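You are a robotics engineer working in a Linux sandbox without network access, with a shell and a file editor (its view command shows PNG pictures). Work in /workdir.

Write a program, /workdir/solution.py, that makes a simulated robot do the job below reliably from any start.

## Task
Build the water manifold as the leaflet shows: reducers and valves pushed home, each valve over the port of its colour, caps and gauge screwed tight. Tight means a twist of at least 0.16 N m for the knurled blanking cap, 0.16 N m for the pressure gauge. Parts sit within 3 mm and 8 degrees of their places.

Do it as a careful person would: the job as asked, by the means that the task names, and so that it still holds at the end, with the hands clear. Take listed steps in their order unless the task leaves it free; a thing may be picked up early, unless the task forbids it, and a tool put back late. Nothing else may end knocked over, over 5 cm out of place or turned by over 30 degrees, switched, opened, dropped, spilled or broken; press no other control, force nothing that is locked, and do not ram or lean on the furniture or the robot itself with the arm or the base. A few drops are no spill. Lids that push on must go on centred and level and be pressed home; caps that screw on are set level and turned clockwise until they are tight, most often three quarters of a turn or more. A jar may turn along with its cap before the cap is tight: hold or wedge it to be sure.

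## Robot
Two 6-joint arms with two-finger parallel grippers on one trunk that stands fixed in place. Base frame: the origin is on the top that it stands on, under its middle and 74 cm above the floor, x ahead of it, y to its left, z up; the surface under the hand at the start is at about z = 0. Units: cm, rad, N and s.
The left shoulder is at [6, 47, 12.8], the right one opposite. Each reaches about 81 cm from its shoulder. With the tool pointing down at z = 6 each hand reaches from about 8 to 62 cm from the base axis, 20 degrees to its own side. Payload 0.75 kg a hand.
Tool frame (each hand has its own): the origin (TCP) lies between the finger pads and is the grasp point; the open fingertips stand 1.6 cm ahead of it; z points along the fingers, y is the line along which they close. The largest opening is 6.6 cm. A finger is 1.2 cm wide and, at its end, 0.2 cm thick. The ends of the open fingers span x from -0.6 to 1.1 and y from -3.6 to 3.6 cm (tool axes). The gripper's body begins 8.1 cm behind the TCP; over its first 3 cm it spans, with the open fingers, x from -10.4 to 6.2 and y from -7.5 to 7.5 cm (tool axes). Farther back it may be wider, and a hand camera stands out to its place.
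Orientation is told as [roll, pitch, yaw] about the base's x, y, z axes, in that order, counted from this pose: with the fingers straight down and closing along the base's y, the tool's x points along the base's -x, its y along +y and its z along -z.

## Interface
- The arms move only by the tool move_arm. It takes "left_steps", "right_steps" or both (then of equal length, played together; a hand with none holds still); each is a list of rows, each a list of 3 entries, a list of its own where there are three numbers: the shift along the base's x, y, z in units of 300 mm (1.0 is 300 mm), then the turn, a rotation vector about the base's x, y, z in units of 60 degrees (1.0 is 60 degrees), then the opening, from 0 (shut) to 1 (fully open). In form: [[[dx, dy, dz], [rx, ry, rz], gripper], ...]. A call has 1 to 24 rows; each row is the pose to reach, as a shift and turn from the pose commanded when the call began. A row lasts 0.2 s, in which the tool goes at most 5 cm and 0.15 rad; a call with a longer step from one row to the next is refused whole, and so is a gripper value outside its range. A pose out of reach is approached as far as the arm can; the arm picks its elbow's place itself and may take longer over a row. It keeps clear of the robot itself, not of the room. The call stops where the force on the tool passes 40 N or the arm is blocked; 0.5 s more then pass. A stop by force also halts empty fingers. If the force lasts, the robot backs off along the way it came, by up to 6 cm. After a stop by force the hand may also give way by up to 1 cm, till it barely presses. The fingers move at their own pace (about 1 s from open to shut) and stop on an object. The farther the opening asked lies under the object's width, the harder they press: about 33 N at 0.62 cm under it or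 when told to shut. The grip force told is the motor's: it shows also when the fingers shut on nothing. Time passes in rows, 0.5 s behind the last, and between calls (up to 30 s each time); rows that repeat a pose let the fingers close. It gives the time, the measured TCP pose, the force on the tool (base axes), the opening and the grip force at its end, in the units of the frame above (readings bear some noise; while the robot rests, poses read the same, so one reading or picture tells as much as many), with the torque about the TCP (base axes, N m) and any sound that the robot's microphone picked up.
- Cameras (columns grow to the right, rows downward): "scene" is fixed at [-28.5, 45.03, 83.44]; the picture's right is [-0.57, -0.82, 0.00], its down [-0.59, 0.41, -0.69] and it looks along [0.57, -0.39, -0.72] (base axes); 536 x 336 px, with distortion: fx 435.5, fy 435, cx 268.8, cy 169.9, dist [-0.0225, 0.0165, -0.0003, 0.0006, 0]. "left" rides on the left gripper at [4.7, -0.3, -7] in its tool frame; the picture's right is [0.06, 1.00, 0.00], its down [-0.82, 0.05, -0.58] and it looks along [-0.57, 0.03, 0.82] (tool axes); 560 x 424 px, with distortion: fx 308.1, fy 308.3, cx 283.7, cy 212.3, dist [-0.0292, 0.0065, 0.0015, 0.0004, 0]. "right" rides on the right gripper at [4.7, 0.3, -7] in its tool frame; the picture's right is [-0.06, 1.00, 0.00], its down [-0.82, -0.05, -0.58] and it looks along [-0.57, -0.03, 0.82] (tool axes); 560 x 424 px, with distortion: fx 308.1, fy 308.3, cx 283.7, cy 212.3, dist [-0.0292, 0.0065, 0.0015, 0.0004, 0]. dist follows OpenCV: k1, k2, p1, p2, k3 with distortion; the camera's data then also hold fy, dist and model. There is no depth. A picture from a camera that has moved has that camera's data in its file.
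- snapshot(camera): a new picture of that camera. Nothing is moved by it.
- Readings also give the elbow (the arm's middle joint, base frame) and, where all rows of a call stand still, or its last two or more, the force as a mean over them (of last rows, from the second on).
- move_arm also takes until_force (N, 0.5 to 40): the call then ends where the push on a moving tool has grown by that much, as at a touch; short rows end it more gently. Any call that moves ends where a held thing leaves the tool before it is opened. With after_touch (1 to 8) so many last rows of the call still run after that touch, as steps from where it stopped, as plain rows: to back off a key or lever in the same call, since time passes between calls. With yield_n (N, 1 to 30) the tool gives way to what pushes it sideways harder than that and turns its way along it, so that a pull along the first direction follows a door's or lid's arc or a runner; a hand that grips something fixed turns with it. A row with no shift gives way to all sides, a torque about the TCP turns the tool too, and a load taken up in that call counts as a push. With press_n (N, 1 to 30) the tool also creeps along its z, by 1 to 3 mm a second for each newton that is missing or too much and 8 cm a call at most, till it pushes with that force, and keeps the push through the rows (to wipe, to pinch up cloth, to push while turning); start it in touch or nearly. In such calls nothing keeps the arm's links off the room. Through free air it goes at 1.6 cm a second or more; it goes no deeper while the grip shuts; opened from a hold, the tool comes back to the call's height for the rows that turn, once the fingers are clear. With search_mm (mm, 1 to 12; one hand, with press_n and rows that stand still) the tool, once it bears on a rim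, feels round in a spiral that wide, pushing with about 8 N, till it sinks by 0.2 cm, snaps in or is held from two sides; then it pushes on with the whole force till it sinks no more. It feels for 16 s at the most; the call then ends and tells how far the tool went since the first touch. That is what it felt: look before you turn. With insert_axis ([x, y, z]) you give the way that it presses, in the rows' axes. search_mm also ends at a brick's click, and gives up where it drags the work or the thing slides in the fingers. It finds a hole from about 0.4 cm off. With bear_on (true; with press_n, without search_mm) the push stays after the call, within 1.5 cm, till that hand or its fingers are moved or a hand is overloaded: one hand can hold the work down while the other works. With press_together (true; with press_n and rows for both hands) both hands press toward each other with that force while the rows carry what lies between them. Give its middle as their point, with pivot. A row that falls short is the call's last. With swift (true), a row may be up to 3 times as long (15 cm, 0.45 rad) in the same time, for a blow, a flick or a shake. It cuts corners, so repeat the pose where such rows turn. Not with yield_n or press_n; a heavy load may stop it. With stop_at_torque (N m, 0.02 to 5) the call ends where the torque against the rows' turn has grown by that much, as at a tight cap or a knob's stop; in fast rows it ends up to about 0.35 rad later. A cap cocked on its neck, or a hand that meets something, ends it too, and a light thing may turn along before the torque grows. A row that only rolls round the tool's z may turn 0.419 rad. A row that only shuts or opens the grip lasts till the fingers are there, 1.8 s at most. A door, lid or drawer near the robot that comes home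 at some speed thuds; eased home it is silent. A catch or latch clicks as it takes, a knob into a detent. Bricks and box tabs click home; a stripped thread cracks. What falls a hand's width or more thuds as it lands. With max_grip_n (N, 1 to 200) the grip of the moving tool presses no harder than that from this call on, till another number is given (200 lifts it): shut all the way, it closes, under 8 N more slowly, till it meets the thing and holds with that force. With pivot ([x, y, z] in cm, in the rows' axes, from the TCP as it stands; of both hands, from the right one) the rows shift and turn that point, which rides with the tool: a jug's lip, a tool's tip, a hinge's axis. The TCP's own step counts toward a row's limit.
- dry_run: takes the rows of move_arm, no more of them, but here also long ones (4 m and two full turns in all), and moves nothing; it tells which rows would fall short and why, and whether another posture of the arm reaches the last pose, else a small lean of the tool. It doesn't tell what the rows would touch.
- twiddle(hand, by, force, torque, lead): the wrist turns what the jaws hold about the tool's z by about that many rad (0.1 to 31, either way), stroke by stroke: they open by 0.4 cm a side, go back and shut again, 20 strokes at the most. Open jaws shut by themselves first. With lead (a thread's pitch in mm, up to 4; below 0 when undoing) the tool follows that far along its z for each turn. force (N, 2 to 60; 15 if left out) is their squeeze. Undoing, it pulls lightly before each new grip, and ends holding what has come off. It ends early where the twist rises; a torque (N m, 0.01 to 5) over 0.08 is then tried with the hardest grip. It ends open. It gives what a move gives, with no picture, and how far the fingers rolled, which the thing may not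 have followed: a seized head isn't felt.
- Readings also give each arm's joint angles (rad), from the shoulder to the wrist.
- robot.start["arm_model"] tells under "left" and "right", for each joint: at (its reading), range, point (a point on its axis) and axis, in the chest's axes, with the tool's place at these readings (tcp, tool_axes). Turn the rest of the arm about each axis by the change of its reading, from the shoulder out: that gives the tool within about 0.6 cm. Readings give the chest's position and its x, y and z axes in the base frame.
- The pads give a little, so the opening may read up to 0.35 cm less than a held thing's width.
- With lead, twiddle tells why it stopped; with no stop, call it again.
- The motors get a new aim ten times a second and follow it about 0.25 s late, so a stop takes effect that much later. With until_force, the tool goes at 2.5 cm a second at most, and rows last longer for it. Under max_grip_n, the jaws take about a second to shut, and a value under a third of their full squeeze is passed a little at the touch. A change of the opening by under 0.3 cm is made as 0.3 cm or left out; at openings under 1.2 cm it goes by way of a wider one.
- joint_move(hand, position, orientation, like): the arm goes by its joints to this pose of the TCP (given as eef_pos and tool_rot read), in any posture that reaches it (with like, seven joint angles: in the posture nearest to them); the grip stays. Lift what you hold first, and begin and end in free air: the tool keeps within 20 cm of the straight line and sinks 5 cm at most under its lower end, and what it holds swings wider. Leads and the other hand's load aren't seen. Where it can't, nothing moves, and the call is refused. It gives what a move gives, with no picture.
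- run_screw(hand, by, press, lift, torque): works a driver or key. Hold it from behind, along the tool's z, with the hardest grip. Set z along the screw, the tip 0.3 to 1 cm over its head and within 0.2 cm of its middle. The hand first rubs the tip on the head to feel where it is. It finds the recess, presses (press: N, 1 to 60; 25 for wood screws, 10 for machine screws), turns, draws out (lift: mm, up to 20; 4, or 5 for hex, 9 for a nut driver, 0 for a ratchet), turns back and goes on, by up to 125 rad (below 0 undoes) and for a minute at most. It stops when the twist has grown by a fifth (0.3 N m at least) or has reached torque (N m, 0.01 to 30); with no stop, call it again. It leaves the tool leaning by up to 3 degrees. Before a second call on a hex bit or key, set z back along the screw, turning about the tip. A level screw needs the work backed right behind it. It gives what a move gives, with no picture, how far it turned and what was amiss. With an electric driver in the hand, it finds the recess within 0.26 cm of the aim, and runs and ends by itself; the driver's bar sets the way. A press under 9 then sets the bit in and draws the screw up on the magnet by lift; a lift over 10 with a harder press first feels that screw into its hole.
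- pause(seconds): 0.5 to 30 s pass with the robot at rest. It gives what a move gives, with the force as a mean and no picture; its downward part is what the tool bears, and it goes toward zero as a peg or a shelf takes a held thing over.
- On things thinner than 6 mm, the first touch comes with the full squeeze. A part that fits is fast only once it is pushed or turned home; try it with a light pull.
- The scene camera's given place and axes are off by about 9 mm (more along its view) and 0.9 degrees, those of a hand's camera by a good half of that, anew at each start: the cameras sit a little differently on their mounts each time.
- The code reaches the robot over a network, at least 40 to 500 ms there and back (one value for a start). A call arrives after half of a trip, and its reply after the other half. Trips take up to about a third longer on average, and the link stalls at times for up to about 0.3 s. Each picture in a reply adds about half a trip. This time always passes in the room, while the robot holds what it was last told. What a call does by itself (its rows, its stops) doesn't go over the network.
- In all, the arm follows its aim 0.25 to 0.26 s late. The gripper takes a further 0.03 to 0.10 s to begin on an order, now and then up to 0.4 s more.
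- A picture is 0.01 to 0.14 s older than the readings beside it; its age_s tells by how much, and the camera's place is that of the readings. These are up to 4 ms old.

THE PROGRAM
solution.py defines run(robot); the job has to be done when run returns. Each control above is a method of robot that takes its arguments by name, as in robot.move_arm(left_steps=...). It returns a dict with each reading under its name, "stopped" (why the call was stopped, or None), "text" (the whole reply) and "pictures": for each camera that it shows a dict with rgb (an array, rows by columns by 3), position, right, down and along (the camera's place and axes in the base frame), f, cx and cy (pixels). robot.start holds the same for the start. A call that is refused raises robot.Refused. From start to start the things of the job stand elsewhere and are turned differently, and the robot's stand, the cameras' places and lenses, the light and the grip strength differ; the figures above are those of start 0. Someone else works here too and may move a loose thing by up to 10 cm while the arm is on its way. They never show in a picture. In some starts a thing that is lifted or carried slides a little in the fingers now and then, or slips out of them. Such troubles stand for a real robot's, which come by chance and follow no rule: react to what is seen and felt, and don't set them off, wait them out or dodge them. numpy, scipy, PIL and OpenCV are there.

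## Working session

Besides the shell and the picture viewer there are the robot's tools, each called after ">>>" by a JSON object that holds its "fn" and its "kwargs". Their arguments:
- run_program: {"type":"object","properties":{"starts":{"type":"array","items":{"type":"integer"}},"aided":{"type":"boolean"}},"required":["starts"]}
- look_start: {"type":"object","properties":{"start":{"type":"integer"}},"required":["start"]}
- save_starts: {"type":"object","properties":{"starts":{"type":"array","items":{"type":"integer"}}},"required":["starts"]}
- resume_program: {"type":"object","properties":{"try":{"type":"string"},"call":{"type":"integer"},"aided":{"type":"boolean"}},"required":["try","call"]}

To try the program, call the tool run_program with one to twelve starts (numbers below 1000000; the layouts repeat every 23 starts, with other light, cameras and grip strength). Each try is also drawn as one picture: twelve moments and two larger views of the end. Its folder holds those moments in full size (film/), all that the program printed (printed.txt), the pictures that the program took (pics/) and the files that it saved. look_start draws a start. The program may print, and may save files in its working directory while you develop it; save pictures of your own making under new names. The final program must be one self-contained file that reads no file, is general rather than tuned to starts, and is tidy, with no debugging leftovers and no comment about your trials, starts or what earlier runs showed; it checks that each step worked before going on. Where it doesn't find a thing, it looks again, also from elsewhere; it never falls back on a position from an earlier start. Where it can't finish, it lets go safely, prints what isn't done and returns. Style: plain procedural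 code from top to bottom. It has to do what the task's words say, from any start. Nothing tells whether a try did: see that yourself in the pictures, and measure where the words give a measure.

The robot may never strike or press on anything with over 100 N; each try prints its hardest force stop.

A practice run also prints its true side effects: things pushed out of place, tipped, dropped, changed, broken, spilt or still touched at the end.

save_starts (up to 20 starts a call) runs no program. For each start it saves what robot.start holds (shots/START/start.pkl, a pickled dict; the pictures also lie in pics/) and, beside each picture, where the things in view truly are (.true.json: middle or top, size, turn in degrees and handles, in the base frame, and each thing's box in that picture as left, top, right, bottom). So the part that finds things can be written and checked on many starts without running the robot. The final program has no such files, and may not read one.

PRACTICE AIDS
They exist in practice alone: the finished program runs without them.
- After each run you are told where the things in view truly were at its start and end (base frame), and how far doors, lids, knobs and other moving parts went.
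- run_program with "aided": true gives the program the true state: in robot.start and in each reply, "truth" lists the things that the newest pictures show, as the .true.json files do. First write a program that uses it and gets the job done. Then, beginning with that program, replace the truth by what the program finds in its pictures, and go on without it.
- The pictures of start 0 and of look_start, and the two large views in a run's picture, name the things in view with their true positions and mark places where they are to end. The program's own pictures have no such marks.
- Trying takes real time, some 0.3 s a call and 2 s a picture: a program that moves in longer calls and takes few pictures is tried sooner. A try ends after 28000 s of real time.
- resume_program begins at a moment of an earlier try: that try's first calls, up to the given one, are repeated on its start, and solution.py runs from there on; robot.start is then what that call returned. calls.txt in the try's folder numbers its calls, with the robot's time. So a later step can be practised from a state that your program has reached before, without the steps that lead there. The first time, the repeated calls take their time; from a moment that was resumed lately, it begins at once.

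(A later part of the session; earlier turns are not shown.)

```bash
cd /workdir && cat src/20_* src/30_*
```

```text
# ---------------------------------------------------------------- cameras

WOOD = np.array([170.0, 134.0, 90.0])


def colour_masks(rgb):
    """Which pixels have which of the job's colours."""
    warm, rich = np.log(rgb[..., 0] / rgb[..., 1]), np.log(rgb[..., 1] / rgb[..., 2])
    lit = rgb.max(-1) > 45
    red = lit & (warm > 0.6) & (rich < 0.1 + 0.4 * warm)
    coppery = warm > np.maximum(0.3 + 0.27 * rich, 0.42)
    glint = (rgb[..., 1] > 190) & (rich > 0.25 + 1.3 * warm)
    copper = cv2.morphologyEx((lit & coppery & ~red & (rich > 0.35)).astype(np.uint8), cv2.MORPH_OPEN, np.ones((2, 2)))
    gleam = cv2.morphologyEx(copper, cv2.MORPH_CLOSE, cv2.getStructuringElement(cv2.MORPH_ELLIPSE, (21, 21))) > 0
    return dict(blue=lit & (warm < -0.08) & (rich < -0.2), green=lit & (warm < -0.25) & (rich > 0.2), red=red,
                copper=(copper > 0) | gleam & (rgb[..., 0] > 190) & ~red, gold=lit & ~coppery & (warm > -0.05) & ((rich > 0.6) | glint),
                white=(rgb[..., 2] > 85) & (abs(warm - 0.04) < 0.12) & (abs(rich - 0.08) < 0.15),
                wood=(rgb[..., 0] > 70) & ~coppery & (warm > 0.13) & (abs(rich - 0.42) < 0.16),
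                dark=(rgb.max(-1) < 75) & (abs(warm - 0.08) < 0.25) & (rich < 0.45) | (rgb.max(-1) < 32))


def take_picture(job, hand):
    """A picture from a hand's camera, colour-balanced on the bench's wood, with the camera's place as told."""
    picture = job["robot"].snapshot(camera=hand)["pictures"][hand]
    rgb = cv2.GaussianBlur(picture["rgb"].astype(np.float32), (0, 0), 0.6) + 1
    r, g, b = rgb[::4, ::4].reshape(-1, 3).T
    wood = (r > 1.1 * g) & (r < 1.5 * g) & (g > 1.25 * b) & (g < 1.75 * b) & (g > 60)
    if wood.sum() > 1500:
        job[hand]["gain"] = WOOD / np.median([r[wood], g[wood], b[wood]], axis=1)
    rgb *= job[hand]["gain"].astype(np.float32)
    u, _, v = np.linalg.svd(np.c_[picture["right"], picture["down"], picture["along"]])
    pos, rot = read_pose(job["reply"], hand)
    return dict(hand=hand, rgb=rgb, masks=colour_masks(rgb), told=(np.array(picture["position"]), u @ v),
                seat=np.r_[rot.T @ (picture["position"] - pos), turn_vector(rot.T @ u @ v)],
                width=job["reply"][hand + "_grip_width"], dist=np.array(picture["dist"], float),
                lens=np.array([[picture["f"], 0, picture["cx"]], [0, picture["fy"], picture["cy"]], [0, 0, 1]]))


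def seat_camera(view, seat):
    """Reckon the joint readings from the camera's told place, which is finer than the encoders' steps."""
    rot = view["told"][1] @ turn(seat[3:]).T
    view.update(seat=seat, seat_axes=turn(seat[3:]), reading=inverse(view["hand"], view["told"][0] - rot @ seat[:3], rot))


def place_camera(view, offset, mount):
    """Set the tool's and the camera's true places from the joint offsets and the error of the camera's mount."""
    pos, rot = view["tool"] = forward(view["hand"], view["reading"] + offset)
    view["eye"] = pos + rot @ (view["seat"][:3] + mount[:3])
    view["axes"] = rot @ turn(mount[3:]) @ view["seat_axes"]
    return view


def finger_edges(width, side, length):
    """In the tool's frame: the corners of a fingertip, and where its two long edges lie that far behind it."""
    y = width / 2 + 0.05
    return np.array([[-0.24 - 0.17 * length, y, 1.6 - length], [-0.24, y, 1.6], [0.78, y, 1.6], [0.78, y + 0.2, 1.6],
                     [0.78 + 0.18 * length, y + 0.2 + 0.5 * length, 1.6 - length]]) * [1, side, 1]


def mask_fingers(view, grow=9):
    pos, rot = view["tool"]
    mask = np.zeros(view["rgb"].shape[:2], np.uint8)
    for side in (1, -1):
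        corners = np.r_[finger_edges(view["width"], side, 4.5), finger_edges(view["width"], side, 7.0)[:1]]
        pixels = project(view, corners @ rot.T + pos)
        outer = pixels[4] + 3 * (pixels[4] - pixels[3])
        cv2.fillConvexPoly(mask, cv2.convexHull(np.r_[pixels, [outer, outer + [0, 900]]].astype(np.int32)), 1)
    view["fingers"] = cv2.dilate(mask, np.ones((grow, grow)))


def mask_balls(view, balls):
    """Leave what these balls cover out of account, like the fingers."""
    depths = (balls[:, :3] - view["eye"]) @ view["axes"][:, 2]
    for pixel, depth, radius in zip(project(view, balls[:, :3]), depths, balls[:, 3]):
        if depth > radius:
            cv2.circle(view["fingers"], np.rint(pixel).astype(int), int(view["lens"][0, 0] * radius / depth + 4), 1, -1)


def look(job, hand):
    view = take_picture(job, hand)
    seat_camera(view, job[hand]["seat"])
    mask_fingers(place_camera(view, job[hand]["offset"], job[hand]["mount"]))
    return view


def project(view, points):
    """Pixels of points in the base frame; those behind the camera land far outside the picture."""
    local = (points - view["eye"]) @ view["axes"]
    a, b = (np.clip(local[..., k] / np.maximum(local[..., 2], 1e-3), -3, 3) for k in (0, 1))
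    k1, k2, p1, p2 = view["dist"][:4]
    r = a * a + b * b
    gain = 1 + k1 * r + k2 * r * r
    bent = np.stack([a * gain + 2 * p1 * a * b + p2 * (r + 2 * a * a),
                     b * gain + 2 * p2 * a * b + p1 * (r + 2 * b * b)], -1)
    return bent * np.diag(view["lens"])[:2] + view["lens"][:2, 2]


def on_level(view, pixels, height):
    """Where the rays through these pixels meet a level plane."""
    flat = cv2.undistortPoints(np.asarray(pixels, float).reshape(-1, 1, 2), view["lens"], view["dist"])[:, 0]
    rays = np.c_[flat, np.ones(len(flat))] @ view["axes"].T
    return view["eye"] + rays * ((height - view["eye"][2]) / np.minimum(rays[:, 2], -0.05))[:, None]


def in_picture(view, pixels, margin=3):
    return np.all((pixels > margin) & (pixels < np.array(view["rgb"].shape[1::-1]) - 1 - margin), axis=-1)


def sample(image, pixels):
    grid = np.asarray(pixels, np.float32).reshape(len(pixels), -1, 2)
    values = cv2.remap(image, grid[..., 0], grid[..., 1], cv2.INTER_LINEAR)
    return values.reshape(pixels.shape[:-1] + image.shape[2:])


def blobs(mask, least=12):
    """The pixels (column, row) of each connected patch of a mask."""
    count, labels, stats, _ = cv2.connectedComponentsWithStats(mask.astype(np.uint8))
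    found = []
    for k in np.flatnonzero(stats[1:, 4] >= least) + 1:
        left, top, width, height = stats[k, :4]
        found.append(np.argwhere(labels[top:top + height, left:left + width] == k)[:, ::-1] + [left, top])
    return found


def find_edges(view, pixels, inward, reach):
    """The strongest colour step near each pixel along its normal: how far off it lies, and how strong it is."""
    along = np.arange(-reach - 1, reach + 1.01, 0.5)
    profile = sample(view["rgb"], pixels[:, None] + along[:, None] * inward[:, None])
    step = np.linalg.norm(np.sqrt(profile[:, 2:]) - np.sqrt(profile[:, :-2]), axis=2)
    best = np.clip((step * np.exp(-0.5 * (along[1:-1] / reach) ** 2)).argmax(1), 1, len(along) - 4)
    before, peak, after = (step[np.arange(len(best)), best + k] for k in (-1, 0, 1))
    fine = np.clip(0.5 * (before - after) / np.minimum(before - 2 * peak + after, -1e-6), -1, 1)
    return along[best + 1] + 0.5 * fine, peak


def fit_outline(views, outline, start, spread, reaches=(6, 4, 3, 2, 2), guess=None):
    """Fit a model's parameters to the edges in the views.

    outline(values, view) gives points on the model's outline, their tangents, and which of them the view can see.
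    Returns the values, the share of the outline that met an edge, and how many points did.
    """
    start = np.array(start, float)
    values = start if guess is None else guess
    for reach in reaches:
        seen, expected = [], 0
        for view in views:
            points, tangents, visible = outline(values, view)
            pixels = project(view, points)
            normals = unit((project(view, points + 0.01 * tangents) - pixels)[:, ::-1] * [1, -1])
            visible = visible & in_picture(view, pixels) & (sample(view["fingers"], pixels) == 0)
            off, strength = find_edges(view, pixels, normals, reach)
            use = visible & (strength > 0.25)
            expected += visible.sum()
            if use.any():
                seen.append((view, use, (pixels + off[:, None] * normals)[use], normals[use]))

        def misses(x):
            return np.concatenate([np.sum((project(view, outline(x, view)[0][use]) - edge) * normals, 1)
                                   for view, use, edge, normals in seen] + [np.zeros(0)])

        def cost(x):
            miss = misses(x) / (reach / 4)
            return np.r_[np.sign(miss) * np.sqrt(np.log1p(miss**2)), (x - start) / spread]

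        values = least_squares(cost, values, x_scale=np.broadcast_to(spread, start.shape), max_nfev=8).x
    met = int(np.sum(abs(misses(values)) < 1.0))
    return values, met / max(expected, 1), met


# ---------------------------------------------------------------- the manifold

STATIONS = dict(blue=14.0, green=7.0, yellow=0.0, red=-7.0, stud=-14.0)
COLOURS = ("blue", "green", "yellow", "red")
RING_TOP, STUD_TOP, BOARD_TOP = 7.32, 6.2, 1.2


def circle(centre, radius, count):
    """Points and tangents of a level circle."""
    angles = np.linspace(0, 2 * np.pi, count, endpoint=False)
    out = np.c_[np.cos(angles), np.sin(angles), np.zeros(count)]
    return centre + radius * out, np.cross(UP, out)


def segment(start, end, count):
    """Points and tangents along a straight edge, short of its corners."""
    start, end = np.array(start, float), np.array(end, float)
    return start + np.outer((np.arange(count) + 1) / (count + 1), end - start), np.tile(unit(end - start), (count, 1))


def joined(pieces):
    return [np.concatenate(column) for column in zip(*pieces)]


def manifold_marks():
    """The sharp edges of the manifold in its own frame: port rings, labels and screw heads."""
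    pieces = [circle([x, y, 1.24], 0.37, 8) for x in (-3.8, 3.8) for y in (-18.8, 18.8)]
    for name, y in STATIONS.items():
        corners = np.array([[-1, -1, 0], [1, -1, 0], [1, 1, 0], [-1, 1, 0]]) * [0.72, 2.52, 0] + [-3.8, y, 1.22]
        pieces += [segment(corners[k - 1], corners[k], count) for k, count in enumerate((7, 3, 7, 3))]
        if name in COLOURS:
            rim, bore = circle([0, y, RING_TOP], 1.56, 24), circle([0, y, RING_TOP], 1.125, 24)
            pieces += [rim, (bore[0], -bore[1])]
    return joined(pieces)


MARKS = manifold_marks()


def on_manifold(manifold, points):
    """Base-frame places of points in the frame of the manifold, which stands at (x, y, yaw)."""
    return np.asarray(points, float) @ turn_z(manifold[2]).T + [manifold[0], manifold[1], 0]


def manifold_outline(manifold, view):
    points, tangents = MARKS
    eye = (view["eye"] - [manifold[0], manifold[1], 0]) @ turn_z(manifold[2])
    at_bar = points + (eye - points) * ((RING_TOP - points[:, 2]) / (eye[2] - points[:, 2]))[:, None]
    wall_hidden = np.sum(np.cross(tangents, UP) * unit(eye - points), 1) < 0.08
    visible = np.where(points[:, 2] > 5, wall_hidden, np.sign(points[:, 0]) * at_bar[:, 0] > 1.5)
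    return on_manifold(manifold, points), tangents @ turn_z(manifold[2]).T, visible


def finger_outline(view):
    edges = [finger_edges(view["width"], side, 3.0) for side in (1, -1)]
    points, tangents = joined([segment(edge[k], edge[k + 1], 10) for edge in edges for k in (0, 1, 3)])
    return points @ view["tool"][1].T + view["tool"][0], tangents @ view["tool"][1].T, np.ones(len(points), bool)


def port_rings(view):
    """The blue, green and red port rings in a view, as (colour, pixel of the middle)."""
    rings = []
    for colour in ("blue", "green", "red"):
        for pixels in blobs(view["masks"][colour], 40):
            flat = on_level(view, pixels, RING_TOP - 0.1)[:, :2]
            middle = np.linalg.lstsq(np.c_[2 * flat, np.ones(len(flat))], np.sum(flat**2, 1), rcond=None)[0][:2]
            radii = np.linalg.norm(flat - middle, axis=1)
            sectors = np.unique(np.floor(np.arctan2(*(flat - middle).T) / np.pi * 6))
            if 1.1 < radii.mean() < 1.65 and radii.std() < 0.23 and len(sectors) >= 10:
                rings.append((colour, project(view, np.r_[middle, RING_TOP - 0.1])))
    return rings


def calibrate(job, views):
    """Find the manifold and, with it, each arm's joint offsets and camera mount. False if it isn't seen enough."""
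    for hand in SIDE:
        job[hand]["seat"] = np.mean([view["seat"] for view in views if view["hand"] == hand], 0)
    for view in views:
        seat_camera(view, job[view["hand"]]["seat"])
        place_camera(view, np.zeros(6), np.zeros(6))
    sights = [(view, colour, pixel) for view in views for colour, pixel in port_rings(view)]
    guesses = np.array([on_level(view, pixel, RING_TOP)[0, :2] - [0, STATIONS[colour]]
                        for view, colour, pixel in sights]).reshape(-1, 2)
    if any(sum(view["hand"] == hand for view, _, _ in sights) < 4 for hand in SIDE):
        return False
    start = np.r_[np.median(guesses, 0), np.zeros(25)]
    spread = np.r_[5, 5, 0.2, np.tile(np.r_[np.radians([2.5] * 6), [0.5] * 3, np.radians([0.5] * 3)], 2)]

    def placed(values, view):
        own = values[3:15] if view["hand"] == "left" else values[15:]
        return place_camera(view, own[:6], own[6:])

    def ring_cost(values):
        miss = np.concatenate([project(placed(values, view), on_manifold(values, [0, STATIONS[colour], RING_TOP - 0.1]))
                               - pixel for view, colour, pixel in sights]) / 2
        return np.r_[np.sign(miss) * np.sqrt(2 * np.hypot(1, miss) - 2), (values - start) / spread]

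    def outline(values, view):
        placed(values, view)
        return finger_outline(view) if "only_fingers" in view else manifold_outline(values, view)

    rough = least_squares(ring_cost, start, x_scale=spread, max_nfev=60).x
    near = [view for view in views if in_picture(view, project(view, outline(rough, view)[0])).sum() > 30]
    for view in views:
        mask_fingers(placed(rough, view), 25)
    values = fit_outline(near, outline, start, spread, (6, 4, 3), rough)[0]
    for hand in SIDE:
        own = [view for view in views if view["hand"] == hand]
        fingers = np.median([view["rgb"] for view in own], 0)
        near += [dict(own[0], rgb=fingers, fingers=0 * own[0]["fingers"], only_fingers=True)] * 2
    values, share, _ = fit_outline(near, outline, start, spread, (10, 5, 3, 2, 2), values)
    job["manifold"] = values[:3]
    for hand, own in (("left", values[3:15]), ("right", values[15:])):
        job[hand].update(offset=own[:6], mount=own[6:])
    for view in views:
        mask_fingers(placed(values, view))
    return share
```

```bash
cd /workdir && cat src/40_* src/50_*
```

```text
# ---------------------------------------------------------------- the parts

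# Each part's frame has its origin in the middle and z toward its upper end; a valve's lever is on its +x side.
# A shape is a list of cylinders on that axis: (from z, to z, radius).
SHAPES = dict(reducer=[(-3.7, 0.1, 1.075), (0.42, 3.68, 0.73)], valve=[(-2.78, 1.62, 1.345), (1.62, 2.82, 1.275)],
              cap=[(-0.8, 0.8, 1.56)], gauge=[(-0.4, 1.6, 2.5)], capped=[(-2.78, 1.62, 1.345), (1.62, 3.2, 1.56)])
TOP_MARK = dict(reducer=0.62, valve=0.9, gauge=2.22)  # radius of the bore or dial in the upper face
LEVER = np.array([[2.15, -0.7, -1.3], [2.65, 0.7, 1.2]])
WITH_LEVER, LYING, ALIKE = ("valve", "capped"), ("reducer", "valve"), ("reducer", "cap")
LEVER_DROOP = np.radians(13)
REST_HEIGHT = dict(reducer=1.1, valve=1.35, cap=0.8, gauge=1.6)
PAINT = dict(blue="blue", green="green", red="red", yellow="gold", reducer="copper", cap="gold", gauge="white")


def kind_of(name):
    return "valve" if name in COLOURS else name


def label(name):
    return name + " valve" if name in COLOURS else name


def inside_part(kind, points, shrink=0.05):
    radius, z = np.hypot(points[..., 0], points[..., 1]), points[..., 2]
    inside = np.any([(radius < r - shrink) & (z > low + shrink) & (z < high - shrink)
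                     for low, high, r in SHAPES[kind]], 0)
    if kind in WITH_LEVER:
        inside |= np.all((points > LEVER[0] + shrink) & (points < LEVER[1] - shrink), -1)
    return inside


def part_outline(kind, pos, rot, view):
    """The rims, flanks and lever edges of a part at a pose, and which of them the part itself doesn't hide."""
    eye = (view["eye"] - pos) @ rot
    far = np.hypot(eye[0], eye[1])
    pieces = [circle([0, 0, SHAPES[kind][-1][1]], TOP_MARK[kind], 32)] if kind in TOP_MARK else []
    for low, high, radius in SHAPES[kind]:
        pieces += [circle([0, 0, z], radius - 0.03, 28) for z in (low, high)]
        for side in (1, -1):
            angle = np.arctan2(eye[1], eye[0]) + side * np.arccos(min(radius / far, 1))
            x, y = radius * np.cos(angle), radius * np.sin(angle)
            pieces.append(segment([x, y, low], [x, y, high], int(5 * (high - low))))
    if kind in WITH_LEVER:
        for x in LEVER[:, 0]:
            corners = [[x, LEVER[j, 1], LEVER[k, 2]] for j, k in ((0, 0), (1, 0), (1, 1), (0, 1))]
            pieces += [segment(corners[k - 1], corners[k], count) for k, count in enumerate((10, 4, 10, 4))]
    points, tangents = joined(pieces)
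    sight = unit(eye - points)
    rays = points[:, None] + np.array([0.15, 0.3, 0.6, 1.0, 1.5, 2.2, 3.0, 4.0])[:, None] * sight[:, None]
    visible = ~inside_part(kind, rays).any(1) & (abs(np.sum(tangents * sight, 1)) < 0.96)
    return points @ rot.T + pos, tangents @ rot.T, visible


def colour_scorer(view, name, kind):
    """A function that tells, for a pose, how well the picture's colours fill the part's silhouette (1 at best)."""
    masks, top_paint = view["masks"], "gold" if kind == "capped" else "white"
    free = (view["fingers"] == 0) & ~masks["dark"]
    worth = {paint: (free * (2.0 * masks[paint] - 1)).astype(np.float32) for paint in (PAINT[name], top_paint)}
    shape = [(1.6, 1.6, 2.22)] if kind == "gauge" else SHAPES[kind]
    solids = [np.r_[circle([0, 0, low], r, 14)[0], circle([0, 0, high], r, 14)[0]] for low, high, r in shape]
    if kind in WITH_LEVER:
        solids.append(np.array([[x, y, z] for x in LEVER[:, 0] for y in LEVER[:, 1] for z in LEVER[:, 2]]))

    def score(pos, rot):
        labels = np.zeros(free.shape, np.uint8)
        for k in np.argsort([-np.linalg.norm(pos + rot @ solid.mean(0) - view["eye"]) for solid in solids]):
            hull = cv2.convexHull(np.rint(4 * project(view, solids[k] @ rot.T + pos)).astype(np.int32))
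            cv2.fillConvexPoly(labels, hull, 2 if kind in WITH_LEVER and k == 1 else 1, shift=2)
        left, top, width, height = cv2.boundingRect(labels)
        window = np.s_[top:top + height, left:left + width]
        total = worth[PAINT[name]][window][labels[window] == 1].sum() + worth[top_paint][window][labels[window] == 2].sum()
        return total, np.count_nonzero(labels[window][free[window]]) + 1

    return score


def locate(view, name, pose, axes, shift, tilt, kind=None, floor=-9.0):
    """A part's pose in a view, from a guess that is off by about so many cm and degrees on the given axes.

    Also returns how sure it is, from 0 to 1: the share of the outline that meets an edge, if the colours agree.
    """
    def moved(values):
        return pose[0] + axes @ values[:3], turn(axes @ values[3:]) @ pose[1]

    def outline(values, view):
        points, tangents, visible = part_outline(kind, *moved(values), view)
        return points, tangents, visible & (points[:, 2] > floor)

    kind = kind or kind_of(name)
    score, spread = colour_scorer(view, name, kind), np.r_[shift, np.radians(tilt)]
    area, rough, scatter = score(*pose)[1], np.zeros(6), spread
    draws = np.random.default_rng(0)
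    for _ in range(6):
        tries = np.r_[[rough], rough + scatter * draws.standard_normal((70, 6))]
        merits = [score(*moved(values))[0] / area - 0.004 * np.sum((values / spread) ** 2) for values in tries]
        best = tries[np.argsort(merits)[-8:]]
        rough, scatter = best[-3:].mean(0), 0.6 * best.std(0) + 0.3 * scatter
    fits = [fit_outline([view], outline, np.zeros(6), spread, (5, 3, 2, 2), guess) for guess in (rough, np.zeros(6))]
    values, share, met = max(fits, key=lambda fit: fit[2])
    total, area = score(*moved(values))
    return moved(values), share if met > 15 and total > 0.3 * area else 0.0


def resting_pose(kind, place, heading, side=1):
    """A part on the bench: caps and the gauge stand, the others lie with their upper end along the heading."""
    pos = np.r_[place[:2], REST_HEIGHT[kind]]
    if kind in ("cap", "gauge"):
        return pos, np.eye(3)
    droop = LEVER_DROOP if kind == "valve" else 0.0
    lever = np.array([0, side * np.cos(droop), -np.sin(droop)])
    return pos, turn_z(heading) @ np.c_[lever, np.cross([1, 0, 0], lever), [1, 0, 0]]


def locate_resting(view, part):
    kind = kind_of(part["name"])
    along = unit(part["pose"][1][:, 2 if kind in LYING else 0] * [1, 1, 0])
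    tilt = dict(reducer=[0.01, 0.1, 5], valve=[1, 0.1, 5]).get(kind, [0.01] * 3)
    return locate(view, part["name"], part["pose"], np.c_[along, np.cross(UP, along), UP], [0.3, 0.3, 0.03], tilt)


# ---------------------------------------------------------------- finding things

BENCH = (-8.0, 68.0, -60.0, 60.0)


def level_grid(area, cell, height):
    xs, ys = np.arange(area[0], area[1], cell), np.arange(area[2], area[3], cell)
    return np.stack(np.broadcast_arrays(xs[:, None], ys[None], float(height)), -1)


def crosses_box(points, eye, low, high):
    """Whether the line from each point to the eye passes through a box."""
    step = eye - points + 1e-9
    near, far = (low - points) / step, (high - points) / step
    return np.maximum(np.minimum(near, far).max(-1), 0) < np.minimum(np.maximum(near, far).min(-1), 1)


def top_view(job, views, grid):
    """For each colour, the share of the views that show it at each point of a level grid; NaN where none sees it."""
    names = ("blue", "green", "red", "copper", "gold", "white", "wood")
    total, weight = np.zeros(grid.shape[:2] + (len(names),), np.float32), np.zeros(grid.shape[:2], np.float32)
    centre, axes = np.r_[job["manifold"][:2], 0], turn_z(job["manifold"][2])
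    bulk = np.array([2.9, 19, 16.8] if job["mounted"] else [2.2, 19, 7.6])
    for view in views:
        pixels = project(view, grid)
        cells = in_picture(view, pixels)
        points, (columns, rows) = grid[cells], np.rint(pixels[cells]).astype(int).T
        hidden = crosses_box((points - centre) @ axes, (view["eye"] - centre) @ axes, -bulk * [1, 1, 0], bulk)
        sight = view["eye"] - points
        worth = (~hidden & (view["fingers"][rows, columns] == 0)) * sight[:, 2] ** 3 / np.sum(sight**2, 1) ** 2.5
        total[cells] += worth[:, None] * np.stack([view["masks"][name][rows, columns] for name in names], 1)
        weight[cells] += worth * np.where(view["masks"]["dark"][rows, columns], 0.3, 1)
    return {name: total[..., k] / np.where(weight > 0, weight, np.nan) for k, name in enumerate(names)}


def stencils(kind, heading, cell):
    """A resting part seen from above: the cells of its colour, of its white neck, and around it."""
    reach = int(5.0 / cell)
    x, y = np.mgrid[-reach:reach + 1, -reach:reach + 1] * cell
    along, across = x * np.cos(heading) + y * np.sin(heading), abs(y * np.cos(heading) - x * np.sin(heading))
    if kind in ("cap", "gauge"):
        out = np.hypot(x, y) - (1.6 if kind == "cap" else 2.2)
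    else:
        out = np.min([np.maximum(abs(along - (low + high) / 2) - (high - low) / 2, across - radius)
                      for low, high, radius in SHAPES[kind]], 0)
    neck = (kind == "valve") & (along > 1.6)
    return [(mask / max(mask.sum(), 1)).astype(np.float32)
            for mask in ((out < 0) & ~neck, (out < 0) & neck, (out > 0) & (out < 0.7))]


def best_matches(maps, name, cell, count):
    """The places and headings where a part's stencil fits the top view best, as (score, row, column, heading)."""
    kind = kind_of(name)
    own, white = np.nan_to_num(maps[PAINT[name]], nan=0.3), np.nan_to_num(maps["white"], nan=0.3)
    headings = np.radians(np.arange(0, 360, 7.5)) if kind in ("reducer", "valve") else [0.0]
    shapes = [stencils(kind, heading, cell) for heading in headings]
    found, reach = [], len(shapes[0][0]) // 2
    for pixels in blobs(np.nan_to_num(maps[PAINT[name]]) > 0.5, int(1.5 / cell**2)):
        (left, top), (right, bottom) = np.maximum(pixels.min(0) - reach, 0), pixels.max(0) + reach + 1
        window = np.s_[top:bottom, left:right]
        scores = np.array([cv2.filter2D(own[window], -1, body - neck - around) if kind != "valve" else
                           cv2.filter2D(own[window], -1, 0.8 * body - 0.2 * neck - 0.6 * around)
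                           + cv2.filter2D(white[window], -1, 0.45 * neck - 0.4 * around) - 0.2
                           for body, neck, around in shapes])
        for _ in range(count):
            k, i, j = np.unravel_index(scores.argmax(), scores.shape)
            found.append((scores[k, i, j], top + i, left + j, headings[k]))
            scores[:, max(i - reach // 3, 0):i + reach // 3 + 1, max(j - reach // 3, 0):j + reach // 3 + 1] = -1
    return sorted(found, reverse=True)


def spine(part, step=0.5):
    """Balls (x, y, z, radius) that together fill out a part."""
    pos, rot = part["pose"]
    kind = kind_of(part["name"])
    if kind in ("cap", "gauge"):
        low, high, radius = SHAPES[kind][0]
        half = (high - low) / 2
        balls = [[*point, 1.15 * half] for point in circle([0, 0, low + half], radius - half, 12)[0]]
    else:
        balls = [[0, 0, z, radius + 0.05] for low, high, radius in SHAPES[kind]
                 for z in np.arange(low + 0.5 * radius, high - 0.5 * radius + step / 2, step)]
    if kind == "valve":
        balls += [[2.3, y, z, 0.45] for y in (-0.35, 0.35) for z in (-1, -0.35, 0.35, 1)]
    balls = np.array(balls)
    return np.c_[balls[:, :3] @ rot.T + pos, balls[:, 3]]


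def gap_between(balls, others):
    return np.min(np.linalg.norm(balls[:, None, :3] - others[:, :3], axis=2) - balls[:, 3:] - others[:, 3])


def find_parts(job, views, area=BENCH, cell=0.2):
    """The loose parts that the views show in an area of the bench, the best matches first."""
    grid = level_grid(area, cell, 1.25)
    low, high = top_view(job, views, grid), top_view(job, views, grid + 1.95 * UP)
    matches = [(score + 0.15 * (name in COLOURS), name, grid[i, j], heading) for name in PAINT
               for score, i, j, heading in best_matches(high if name == "gauge" else low, name, cell,
                                                        2 if name in ("reducer", "cap") else 1) if score > 0.45]

    def share(colour, points):
        values = sample(low[colour], (points[:, 1::-1] - grid[0, 0, 1::-1]) / cell)
        return np.mean(values[np.isfinite(values)]) if np.isfinite(values).any() else 0.0

    parts = []
    for score, name, place, heading in sorted(matches, key=lambda match: -match[0]):
        part = max((dict(name=name, score=score, pose=resting_pose(kind_of(name), place, heading, side))
                    for side in (1, -1)), key=lambda option: share(PAINT[name], spine(option)[-8:]))
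        on_bench = share("wood", circle(place, 4.2, 36)[0]) > 0.4 and box_gap(job["scenery"], np.r_[place, 0][None]) > 0
        if on_bench and all(gap_between(spine(part), spine(other)) > -0.7 for other in parts):
            parts.append(part)
    return parts


def box(centre, half, axes=np.eye(3), rounding=0.0):
    return np.array(centre, float), np.array(half, float), axes, rounding


def box_gap(boxes, balls):
    """The least distance from any of the balls to any of the boxes."""
    centres, halves, axes, roundings = (np.array(column) for column in zip(*boxes))
    out = abs((balls[None, :, :3] - centres[:, None]) @ axes) - halves[:, None]
    distance = np.linalg.norm(np.maximum(out, 0), axis=2) + np.minimum(out.max(2), 0)
    return np.min(distance - roundings[:, None] - balls[:, 3])


STAND = [box([0, 0, -10], [200, 200, 10.1]), box([0, 0, 0], [0, 0, 90], rounding=2.6), box([0, 0, 2], [0, 0, 3], rounding=4.6),
         *(box(shoulder(hand) * [1, 1, 0], [7, 7, 0], rounding=3.0) for hand in SIDE),
         *(box(shoulder(hand) * [1, 1, 0], [0, 0, 13], rounding=6.5) for hand in SIDE)]
UNSEEN_LEAFLET = box([60.2, 0, 9.6], [10, 36, 15], turn_y(np.radians(24)))


def find_scenery(job, views, cell=0.4):
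    """Boxes round the bench, the robot's stand, the leaflet and the carton."""
    boxes = list(STAND)
    grid = level_grid((36, 72, -58, 58), cell, 0)
    maps = [top_view(job, [view], grid) for view in views]
    covered = ~np.any([m["wood"] > 0.5 for m in maps], 0) & np.any([np.isfinite(m["wood"]) for m in maps], 0)
    white, green = (np.any([m[colour] > 0.5 for m in maps], 0) & covered for colour in ("white", "green"))
    offsets = level_grid((-10, 10.1, -24, 24.1), cell, 0)
    fronts = []
    for yaw in np.radians(np.arange(-24, 25, 2)):
        depth, across, _ = np.moveaxis(offsets @ turn_z(yaw), -1, 0)
        strip = np.sign(depth) * (abs(depth) < 2.5) * (abs(across) < 21)
        scores = cv2.filter2D(white.astype(np.float32), -1, strip / np.sum(strip > 0), borderType=cv2.BORDER_CONSTANT)
        fronts.append((scores.max(), yaw, scores.argmax()))
    score, yaw, index = max(fronts)
    face = turn_z(yaw) @ turn_y(np.radians(24))
    boxes.append(box(grid.reshape(-1, 3)[index] + face @ [10, 0, 15], [10.4, 21.7, 15], face) if score > 0.3 else UNSEEN_LEAFLET)
    for pixels in blobs(cv2.dilate(green.astype(np.uint8), np.ones((3, 3))), 60):
        points = grid[pixels[:, 1], pixels[:, 0]]
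        low, high = points.min(0), points.max(0) + [5, 0, 11]
        if np.ptp(points, axis=0).max() > 9:
            boxes.append(box((low + high) / 2, (high - low) / 2))
    return boxes
```

```bash
cd /workdir && cat src/60_* src/70_* src/75_*
```

```text
# ---------------------------------------------------------------- keeping clear

SEATED = dict(gauge=6.6, reducer=8.7, valve=13.2, cap=15.6)  # height of each part's middle when it is home
STEPS = [("gauge", "stud")] + [(name or colour, colour) for name in ("reducer", None, "cap") for colour in COLOURS]


@functools.lru_cache(maxsize=None)
def hand_balls(opening):
    """Balls that cover a gripper, in its tool frame; they are the more generous the farther from the fingertips."""
    balls = []
    for back in (0.15, 0.45, 0.85, 1.4, 2.1, 3.0, 4.2, 5.7, 7.5):
        radius = min(0.125 + 0.25 * back, 1.5)
        xs = np.linspace(-0.3 - 0.17 * back + 0.7 * radius, 0.85 + 0.24 * back - 0.7 * radius, 4 if back < 1 else 2)
        balls += [[x, side * (opening / 2 + radius), 1.6 - back, radius + 0.05 * back] for side in (1, -1) for x in xs]
    balls += [[x, y, -9.2, 2.0] for x in (-1.5, 1.5) for y in np.linspace(-6, 6, 6)]
    balls += [[4.7, 0, -8, 2.0], [-4.5, 0, -11, 2.6], [-8.3, 1, -10.5, 3.0], [-8.3, -1, -10.5, 3.0]]
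    return np.array(balls + [[0, 0, z, 4.0] for z in (-12.5, -15, -17.5, -20)])


def arm_balls(hand, q, opening, held=None, whole=False):
    elbow, wrist, pos, rot, _ = links(hand, q)
    local = hand_balls(round(opening, 1))
    if held:
        local = np.r_[local, spine(held)]
    arm = np.r_[np.linspace(wrist, elbow, 8), np.linspace(elbow, shoulder(hand), 8 * whole)]
    return np.r_[np.c_[local[:, :3] @ rot.T + pos, local[:, 3]], np.c_[arm, np.full(len(arm), 3.6)]]


def present_balls(job, hand, q, whole=False):
    held = job[hand]["holds"]
    return arm_balls(hand, q, job["reply"][hand + "_grip_width"] if held else job[hand]["opening"], held, whole)


def seated_part(job, name, station):
    """A part where it is to end; a valve's lever points to the labels."""
    pos = on_manifold(job["manifold"], [0, STATIONS[station], SEATED[kind_of(name)]])
    return dict(name=name, station=station, pose=(pos, turn_z(job["manifold"][2] + np.pi)))


def surroundings(job, without=None, more=()):
    """The boxes and balls on the bench, leaving out one loose part or counting in parts yet to be mounted."""
    boxes = list(job["scenery"])
    if job["manifold"] is not None:
        for y, half in ((0, [5, 20, 1.2]), (0, [1.9, 18.8, 4.8]), (0, [2.7, 12, 3]), (3.5, [1.7, 12.2, 7.4]), (-14, [0.8, 0.8, 6.3])):
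            boxes.append(box(on_manifold(job["manifold"], [0, y, 0]), half, turn_z(job["manifold"][2])))
    parts = [part for part in job["parts"] + job["mounted"] + list(more) if part is not without]
    return boxes, np.concatenate([spine(part) for part in parts] + [[[0, 0, -99, 0]]])


def with_arm(world, balls):
    return world[0], np.r_[world[1], balls]


def clearance(world, balls):
    return min(box_gap(world[0], balls), gap_between(balls, world[1]))


def travel(job, hand, pose):
    """Move the tool to a pose along a way that keeps clear of all that is known."""
    start, goal = joints(job, hand), joints_for(hand, *pose)
    if goal is None:
        raise RuntimeError(f"the {hand} arm doesn't reach {np.round(pose[0])}")
    other = OTHER[hand]
    world = with_arm(surroundings(job), present_balls(job, other, joints(job, other), whole=True))
    ends = [(forward(hand, q)[0], clearance(world, present_balls(job, hand, q)) - 0.4) for q in (start, goal)]

    def clear(q):
        pos = forward(hand, q)[0]
        margin = min([2.2] + [gap + 0.12 * np.linalg.norm(pos - end) for end, gap in ends])
        return clearance(world, present_balls(job, hand, q)) > margin

    lift, draws = -np.eye(6)[1], np.random.default_rng(0)
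    ways = [[]] + [way for up in (0.12, 0.24, 0.4) for way in (
        [(start + goal) / 2 + up * lift], [start + up * lift], [goal + up * lift], [start + up * lift, goal + up * lift])]
    for scatter in np.linspace(0.3, 1.5, 150):
        ways.append([end + 0.25 * lift + scatter * draws.normal(0, [0.2, 0.15, 0.2, 0.2, 0.2, 0.1]) for end in (start, goal)])
    for way in ways:
        stops = [start] + [np.clip(q, JOINT_LOW, JOINT_HIGH) for q in way] + [goal]
        if all(clear(q) for a, b in zip(stops, stops[1:]) for q in steps_between(hand, a, b, 2.0)):
            return follow(job, hand, stops[1:])
    raise RuntimeError(f"the {hand} arm has no clear way to {np.round(pose[0])}")


def park(job, hand):
    home = np.array([22.0, 38.0 * SIDE[hand], 27.0])
    if np.linalg.norm(tool_pose(job, hand)[0] - home) > 4:
        travel(job, hand, (home, TOOL_DOWN))


# ---------------------------------------------------------------- choosing grasps and places

HOVER = 9.0


def grip_points(part, to_move):
    """Ways to pinch a resting part: (cost, point, closing direction, width, depths, most side lean, only to drag).

    A grip that is only to move the part needn't suit the hand-over or the screwing.
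    """
    kind, (pos, rot) = kind_of(part["name"]), part["pose"]
    if kind not in LYING:
        height, width, depths = (1.1, 3.2, (0.65, 0.35)) if kind == "cap" else (2.2, 5.0, (0.8,))
        return [(0, np.r_[pos[:2], height], turn_z(yaw)[:, 1], width, depths, 0, False)
                for yaw in np.radians(np.arange(0, 360, 15))]
    along = rot[:, 2]
    across = np.cross(along, UP)
    if kind == "reducer":
        spots = [(0, pos - 1.5 * along, across, 2.2, (0.75, 0.45), 20, False), (1, pos - 2.6 * along, across, 2.2, (0.75, 0.45), 20, False)]
        extra = [(2, pos - 0.6 * along, across, 2.2, (0.45,), 20, False), (3, pos + 1.3 * along, across, 1.5, (0.6, 0.35), 20, False),
                 (30, pos - 1.5 * along, across, 2.2, (-0.4,), 0, True)]
    else:
        middle = pos + 0.65 * rot[:, 0]
        spots = [(0, middle - 0.3 * along, across, 4.1, (0.85, 0.65), 10, False)]
        extra = [(3, pos, along, 5.6, (0.9, 0.5), 0, False), (30, middle, across, 4.1, (-0.3,), 0, True)]
    spots += extra if to_move else []
    return [(cost + flip, point, sign * closing, *rest) for cost, point, closing, *rest in spots for sign, flip in ((1, 0), (-1, 4))]


def best_grasp(job, hand, part, to_move, world):
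    """The best grasp of a resting part that the arm reaches and that touches nothing else, or None."""
    lying = kind_of(part["name"]) in LYING
    if np.linalg.norm(part["pose"][0] - shoulder(hand)) > 76:
        return None
    world = world[0], world[1][np.r_[np.linalg.norm(world[1][:-1, :3] - part["pose"][0], axis=1) < 24, True]]
    attitudes = [(cost + (pitch / 14) ** 2 + (lean / 10) ** 2, pitch, lean, *grip, drag)
                 for cost, *grip, most, drag in grip_points(part, to_move)
                 for pitch in ((0, 14, -14, 28, -28, 42, -42) if lying or to_move else (0,))
                 for lean in (0, 10, -10, 20, -20) if abs(lean) <= most]
    best, now = None, joints(job, hand)
    for cost, pitch, lean, point, closing, width, depths, drag in sorted(attitudes, key=lambda option: option[0]):
        if best and cost > best["cost"]:
            break
        rot = frame(-UP, np.cross(closing, -UP)) @ turn_x(np.radians(lean)) @ turn_y(np.radians(pitch))
        if lying and not to_move and rot[:, 2] @ part["pose"][1][:, 2] < -0.1:
            continue  # the hand would lean over the end that the other hand is to take
        for depth, (spare, aside) in itertools.product(depths, ((1.6, 0), (1.0, 0), (1.4, 0.4), (1.4, -0.4))):
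            opening = min(width + spare, FULL_OPENING)
            pose = point + rot @ [-0.3 * lying, aside, depth - 1.6], rot
            way = [joints_for(hand, *backed(pose, back)) for back in (HOVER, 0, 1.2, 3, 6)]
            if any(q is None for q in way):
                break
            gap = np.inf if (opening - width) / 2 - abs(aside) > 0.29 else 0.0
            for q in way:
                gap = min(gap, clearance(world, arm_balls(hand, q, opening))) if gap > 0.1 else gap
            total = (cost + 2 * (1.6 - spare) + 3 * abs(aside) + 3 * (depths[0] - depth) + 25 * max(0.6 - gap, 0) ** 2
                     + 0.1 * np.linalg.norm(way[0] - now) + 3 * max(0.7 - way[0][2], 0))
            if gap > 0.1 and (best is None or total < best["cost"]):
                best = dict(cost=total, pose=pose, opening=opening, width=width, drag=drag,
                            in_hand=chain(reverse((pose[0] - aside * rot[:, 1], rot)), part["pose"]))
    return best


def within_reach(hand, pose, pivot):
    """A tool pose, leant about a point toward the shoulder as little as is needed for the arm to reach it."""
    hinge = np.cross(unit((pivot - shoulder(hand)) * [1, 1, 0]), UP)
    leant = [chain((pivot, turn(lean * hinge)), (pose[0] - pivot, pose[1])) for lean in np.radians(np.arange(0, 31, 3))]
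    return next((option for option in leant if joints_for(hand, option[0] + 0.7 * UP, option[1]) is not None), pose)


def reaches(job, hand, name, station):
    """Whether an arm can set a part onto a station with its tool upright."""
    pos = seated_part(job, name, station)["pose"][0] + 5.5 * UP
    return joints_for(hand, pos, TOOL_DOWN) is not None


def pickers(job, name, station):
    """The hands that may pick a part for a station: what lies has to go through a hand-over."""
    return [OTHER[hand] if kind_of(name) in LYING else hand for hand in SIDE if reaches(job, hand, name, station)]


def free_place(job, hand, part, in_hand, opening, takers, world):
    """Where a hand can put a part down so that one of the takers can pick it for use: the part's pose, or None."""
    ground = world[0][1:], world[1]
    spots = []
    for spot in level_grid((4, 54, -34, 34.1), 2.0, part["pose"][0][2]).reshape(-1, 3):
        far = max(np.linalg.norm(spot - shoulder(hand)), min(np.linalg.norm(spot - shoulder(taker)) for taker in takers))
        if far < 72:
            room = min(clearance(ground, np.array([[*spot, 0]])), clearance(ground, np.array([[*spot[:2], 13, 4]])) + 1)
            spots.append((max(far - 56, 0) + 0.03 * far - min(room, 8), room, spot))
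    for _, room, spot in sorted(spots, key=lambda option: option[0])[:60]:
        options = []
        for yaw in np.radians(np.arange(0, 360, 30)):
            placed = dict(part, pose=(spot, turn_z(yaw) @ part["pose"][1]))
            way = [joints_for(hand, *backed(chain(placed["pose"], reverse(in_hand)), back)) for back in (0, 3, HOVER)]
            if any(q is None for q in way) or clearance(ground, spine(placed)) < 1.5:
                continue
            if min(clearance(ground, arm_balls(hand, q, opening)) for q in way) > 0.8:
                grasps = [best_grasp(job, taker, placed, False, world) for taker in takers]
                options += [(grasp["cost"], placed["pose"]) for grasp in grasps if grasp and grasp["cost"] < 9]
                if options and kind_of(part["name"]) not in LYING:
                    break
        if options:
            return min(options, key=lambda option: option[0])[1]
    return None


def taker_pose(name, part_pose, side=1):
    """The pose of a hand that holds a reducer or valve by its upper end, with its camera on the part's +x side."""
    kind = kind_of(name)
    return chain(part_pose, (np.array([-0.15 * side, 0, 2.5 if kind == "reducer" else 2.7]), np.diag([side, -side, -1.0])))


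def plan_hand_over(job, giver):
    """Where the giver is to hold its part out, and on which side of it the taker's camera is to be."""
    taker, held, world = OTHER[giver], job[giver]["holds"], surroundings(job)
    plans = []
    for x, z, azimuth, tilt in itertools.product((30, 25, 35), (24, 28), (-25, -45, 0), (45, 35, 55)):
        toward = turn_z(np.radians(azimuth) * SIDE[giver]) @ [0, -SIDE[giver], 0]
        axis = toward * np.sin(np.radians(tilt)) + UP * np.cos(np.radians(tilt))
        own = frame(held["pose"][1][:, 2], np.array([0, 0, 1.0]))
        rot = frame(axis, toward) @ own.T
        pose = np.array([x, 0, z]) - rot @ held["pose"][0], rot
        giving = [joints_for(giver, *backed(pose, back)) for back in (0, 7)]
        for side in (1,) if held["name"] in COLOURS else (1, -1):
            grip = taker_pose(held["name"], chain(pose, held["pose"]), side)
            taking = [joints_for(taker, *backed(grip, back)) for back in (0, 8)]
            if any(q is None for q in giving + taking):
                continue
            gives, takes = present_balls(job, giver, giving[0]), arm_balls(taker, taking[0], 4.6)
            room = min(clearance(world, gives), clearance(world, takes), 4.0)
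            apart = gap_between(arm_balls(giver, giving[0], job["reply"][giver + "_grip_width"]), takes)
            slack = min(np.min(np.r_[q - JOINT_LOW, JOINT_HIGH - q]) for q in giving + taking)
            if room > 1.5 and apart > -0.5:
                plans.append((room + 6 * min(slack, 0.35) - abs(tilt - 45) / 30 - abs(x - 30) / 20 - z / 40, pose, side))
    if not plans:
        raise RuntimeError("no place for the hand-over")
    return max(plans, key=lambda plan: plan[0])[1:]


# ---------------------------------------------------------------- looking over the bench

# The left hand's lookouts as x, y, z (cm), yaw and lean (degrees); the right hand's are their mirror images.
LOOKOUTS = ((30, 44, 26, -8, 20), (40, 28, 25, -60, 10), (27, 9, 25, -10, 14), (20, 16, 21, -71, 0),
            (25, 18, 30, -116, 16), (22, 9, 28, 160, 20), (19, 26, 28, -175, 15))
LOOKOUT_SHIFTS = ((0, 0, 0), (-3, 4, 4), (4, 6, 2))


def lookouts(hand, shift):
    side = SIDE[hand]
    poses = [(np.add((x, y, z), shift) * [1.0, side, 1], turn_z(np.radians(side * yaw)) @ turn_y(np.radians(lean)) @ TOOL_DOWN)
             for x, y, z, yaw, lean in LOOKOUTS]
    return [within_reach(hand, pose, pose[0]) for pose in poses]


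def manifold_lookouts(job, hand, count=6):
    """Poses from which a hand's camera sees the manifold, in postures as unlike as can be."""
    draws, world, options = np.random.default_rng(0), surroundings(job), []
    for _ in range(600):
        target = on_manifold(job["manifold"], [-1, draws.uniform(-12, 12), 4])
        rot = turn([*draws.uniform(-0.5, 0.5, 2), 0]) @ turn_z(draws.uniform(-np.pi, np.pi)) @ TOOL_DOWN
        pos = target - rot @ (draws.uniform(20, 28) * unit([-0.35, 0, 0.94]) + job[hand]["seat"][:3])
        q = joints_for(hand, pos, rot)
        if q is not None and q[4] > 0.5 and clearance(world, arm_balls(hand, q, FULL_OPENING)) > 4:
            options.append(q)
    chosen = options[:1]
    while 0 < len(chosen) < count:
        chosen.append(max(options, key=lambda q: min(np.linalg.norm((q - c) * [2, 2, 2, 2, 2, 0.6]) for c in chosen)))
    return [forward(hand, q) for q in sorted(chosen, key=lambda q: q[5])]


def tour(job, hand, poses, camera):
    """Views from those of the poses that an empty hand can take safely."""
    views = []
    set_opening(job, hand, FULL_OPENING)
    for pose in poses:
        q = joints_for(hand, *pose)
        if q is not None and clearance(surroundings(job), present_balls(job, hand, q)) > 1.5:
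            travel(job, hand, pose)
            views.append(camera(job, hand))
    park(job, hand)
    return views


def take_stock(job, views):
    job["scenery"], job["parts"] = find_scenery(job, views), []
    for part in find_parts(job, views):
        known = sum(other["name"] == part["name"] for other in job["parts"] + job["mounted"])
        if known < (len(COLOURS) if part["name"] in ALIKE else 1):
            job["parts"].append(part)


def first_survey(job):
    """Find the manifold, calibrate the arms on it, and find everything else."""
    views = []
    for hand in SIDE:
        park(job, hand)
    for shift in LOOKOUT_SHIFTS:
        views += [view for hand in SIDE for view in tour(job, hand, lookouts(hand, shift), take_picture)]
        if calibrate(job, views) > 0.6:
            break
    else:
        raise RuntimeError("the manifold isn't found")
    take_stock(job, views)
    close = [view for hand in SIDE for view in tour(job, hand, manifold_lookouts(job, hand), take_picture)]
    calibrate(job, views + close)
    take_stock(job, views)


def search(job, name):
    """Look over the whole bench again, from other places each time, till a part of this name is seen."""
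    views = []
    for shift in LOOKOUT_SHIFTS:
        views += [view for hand in SIDE for view in tour(job, hand, lookouts(hand, shift), look)]
        take_stock(job, views)
        if any(part["name"] == name for part in job["parts"]):
            return
    raise RuntimeError(f"no loose {label(name)} is to be seen")


def update_parts(job, view, centre, reach=14):
    """Bring the list of loose parts up to date with what a close view shows round a place."""
    def plain(part):
        pixels = project(view, spine(part)[:, :3])
        return np.mean(in_picture(view, pixels, 8) & (sample(view["fingers"], pixels) == 0)) > 0.9

    def gone(part):
        wood = view["masks"]["wood"].astype(np.uint8) * (view["fingers"] == 0)
        return sample(wood, project(view, spine(part)[:, :3])).mean() > 0.6

    def replaced(old):
        return any(gap_between(spine(old), spine(new)) < -0.7 or old["name"] == new["name"] not in ALIKE for new in found)

    area = (centre[0] - reach, centre[0] + reach, centre[1] - reach, centre[1] + reach)
    found = [part for part in find_parts(job, [view], area) if part["score"] > 0.65 and plain(part)]
    job["parts"] = found + [part for part in job["parts"] if not gone(part) and not replaced(part)]
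```

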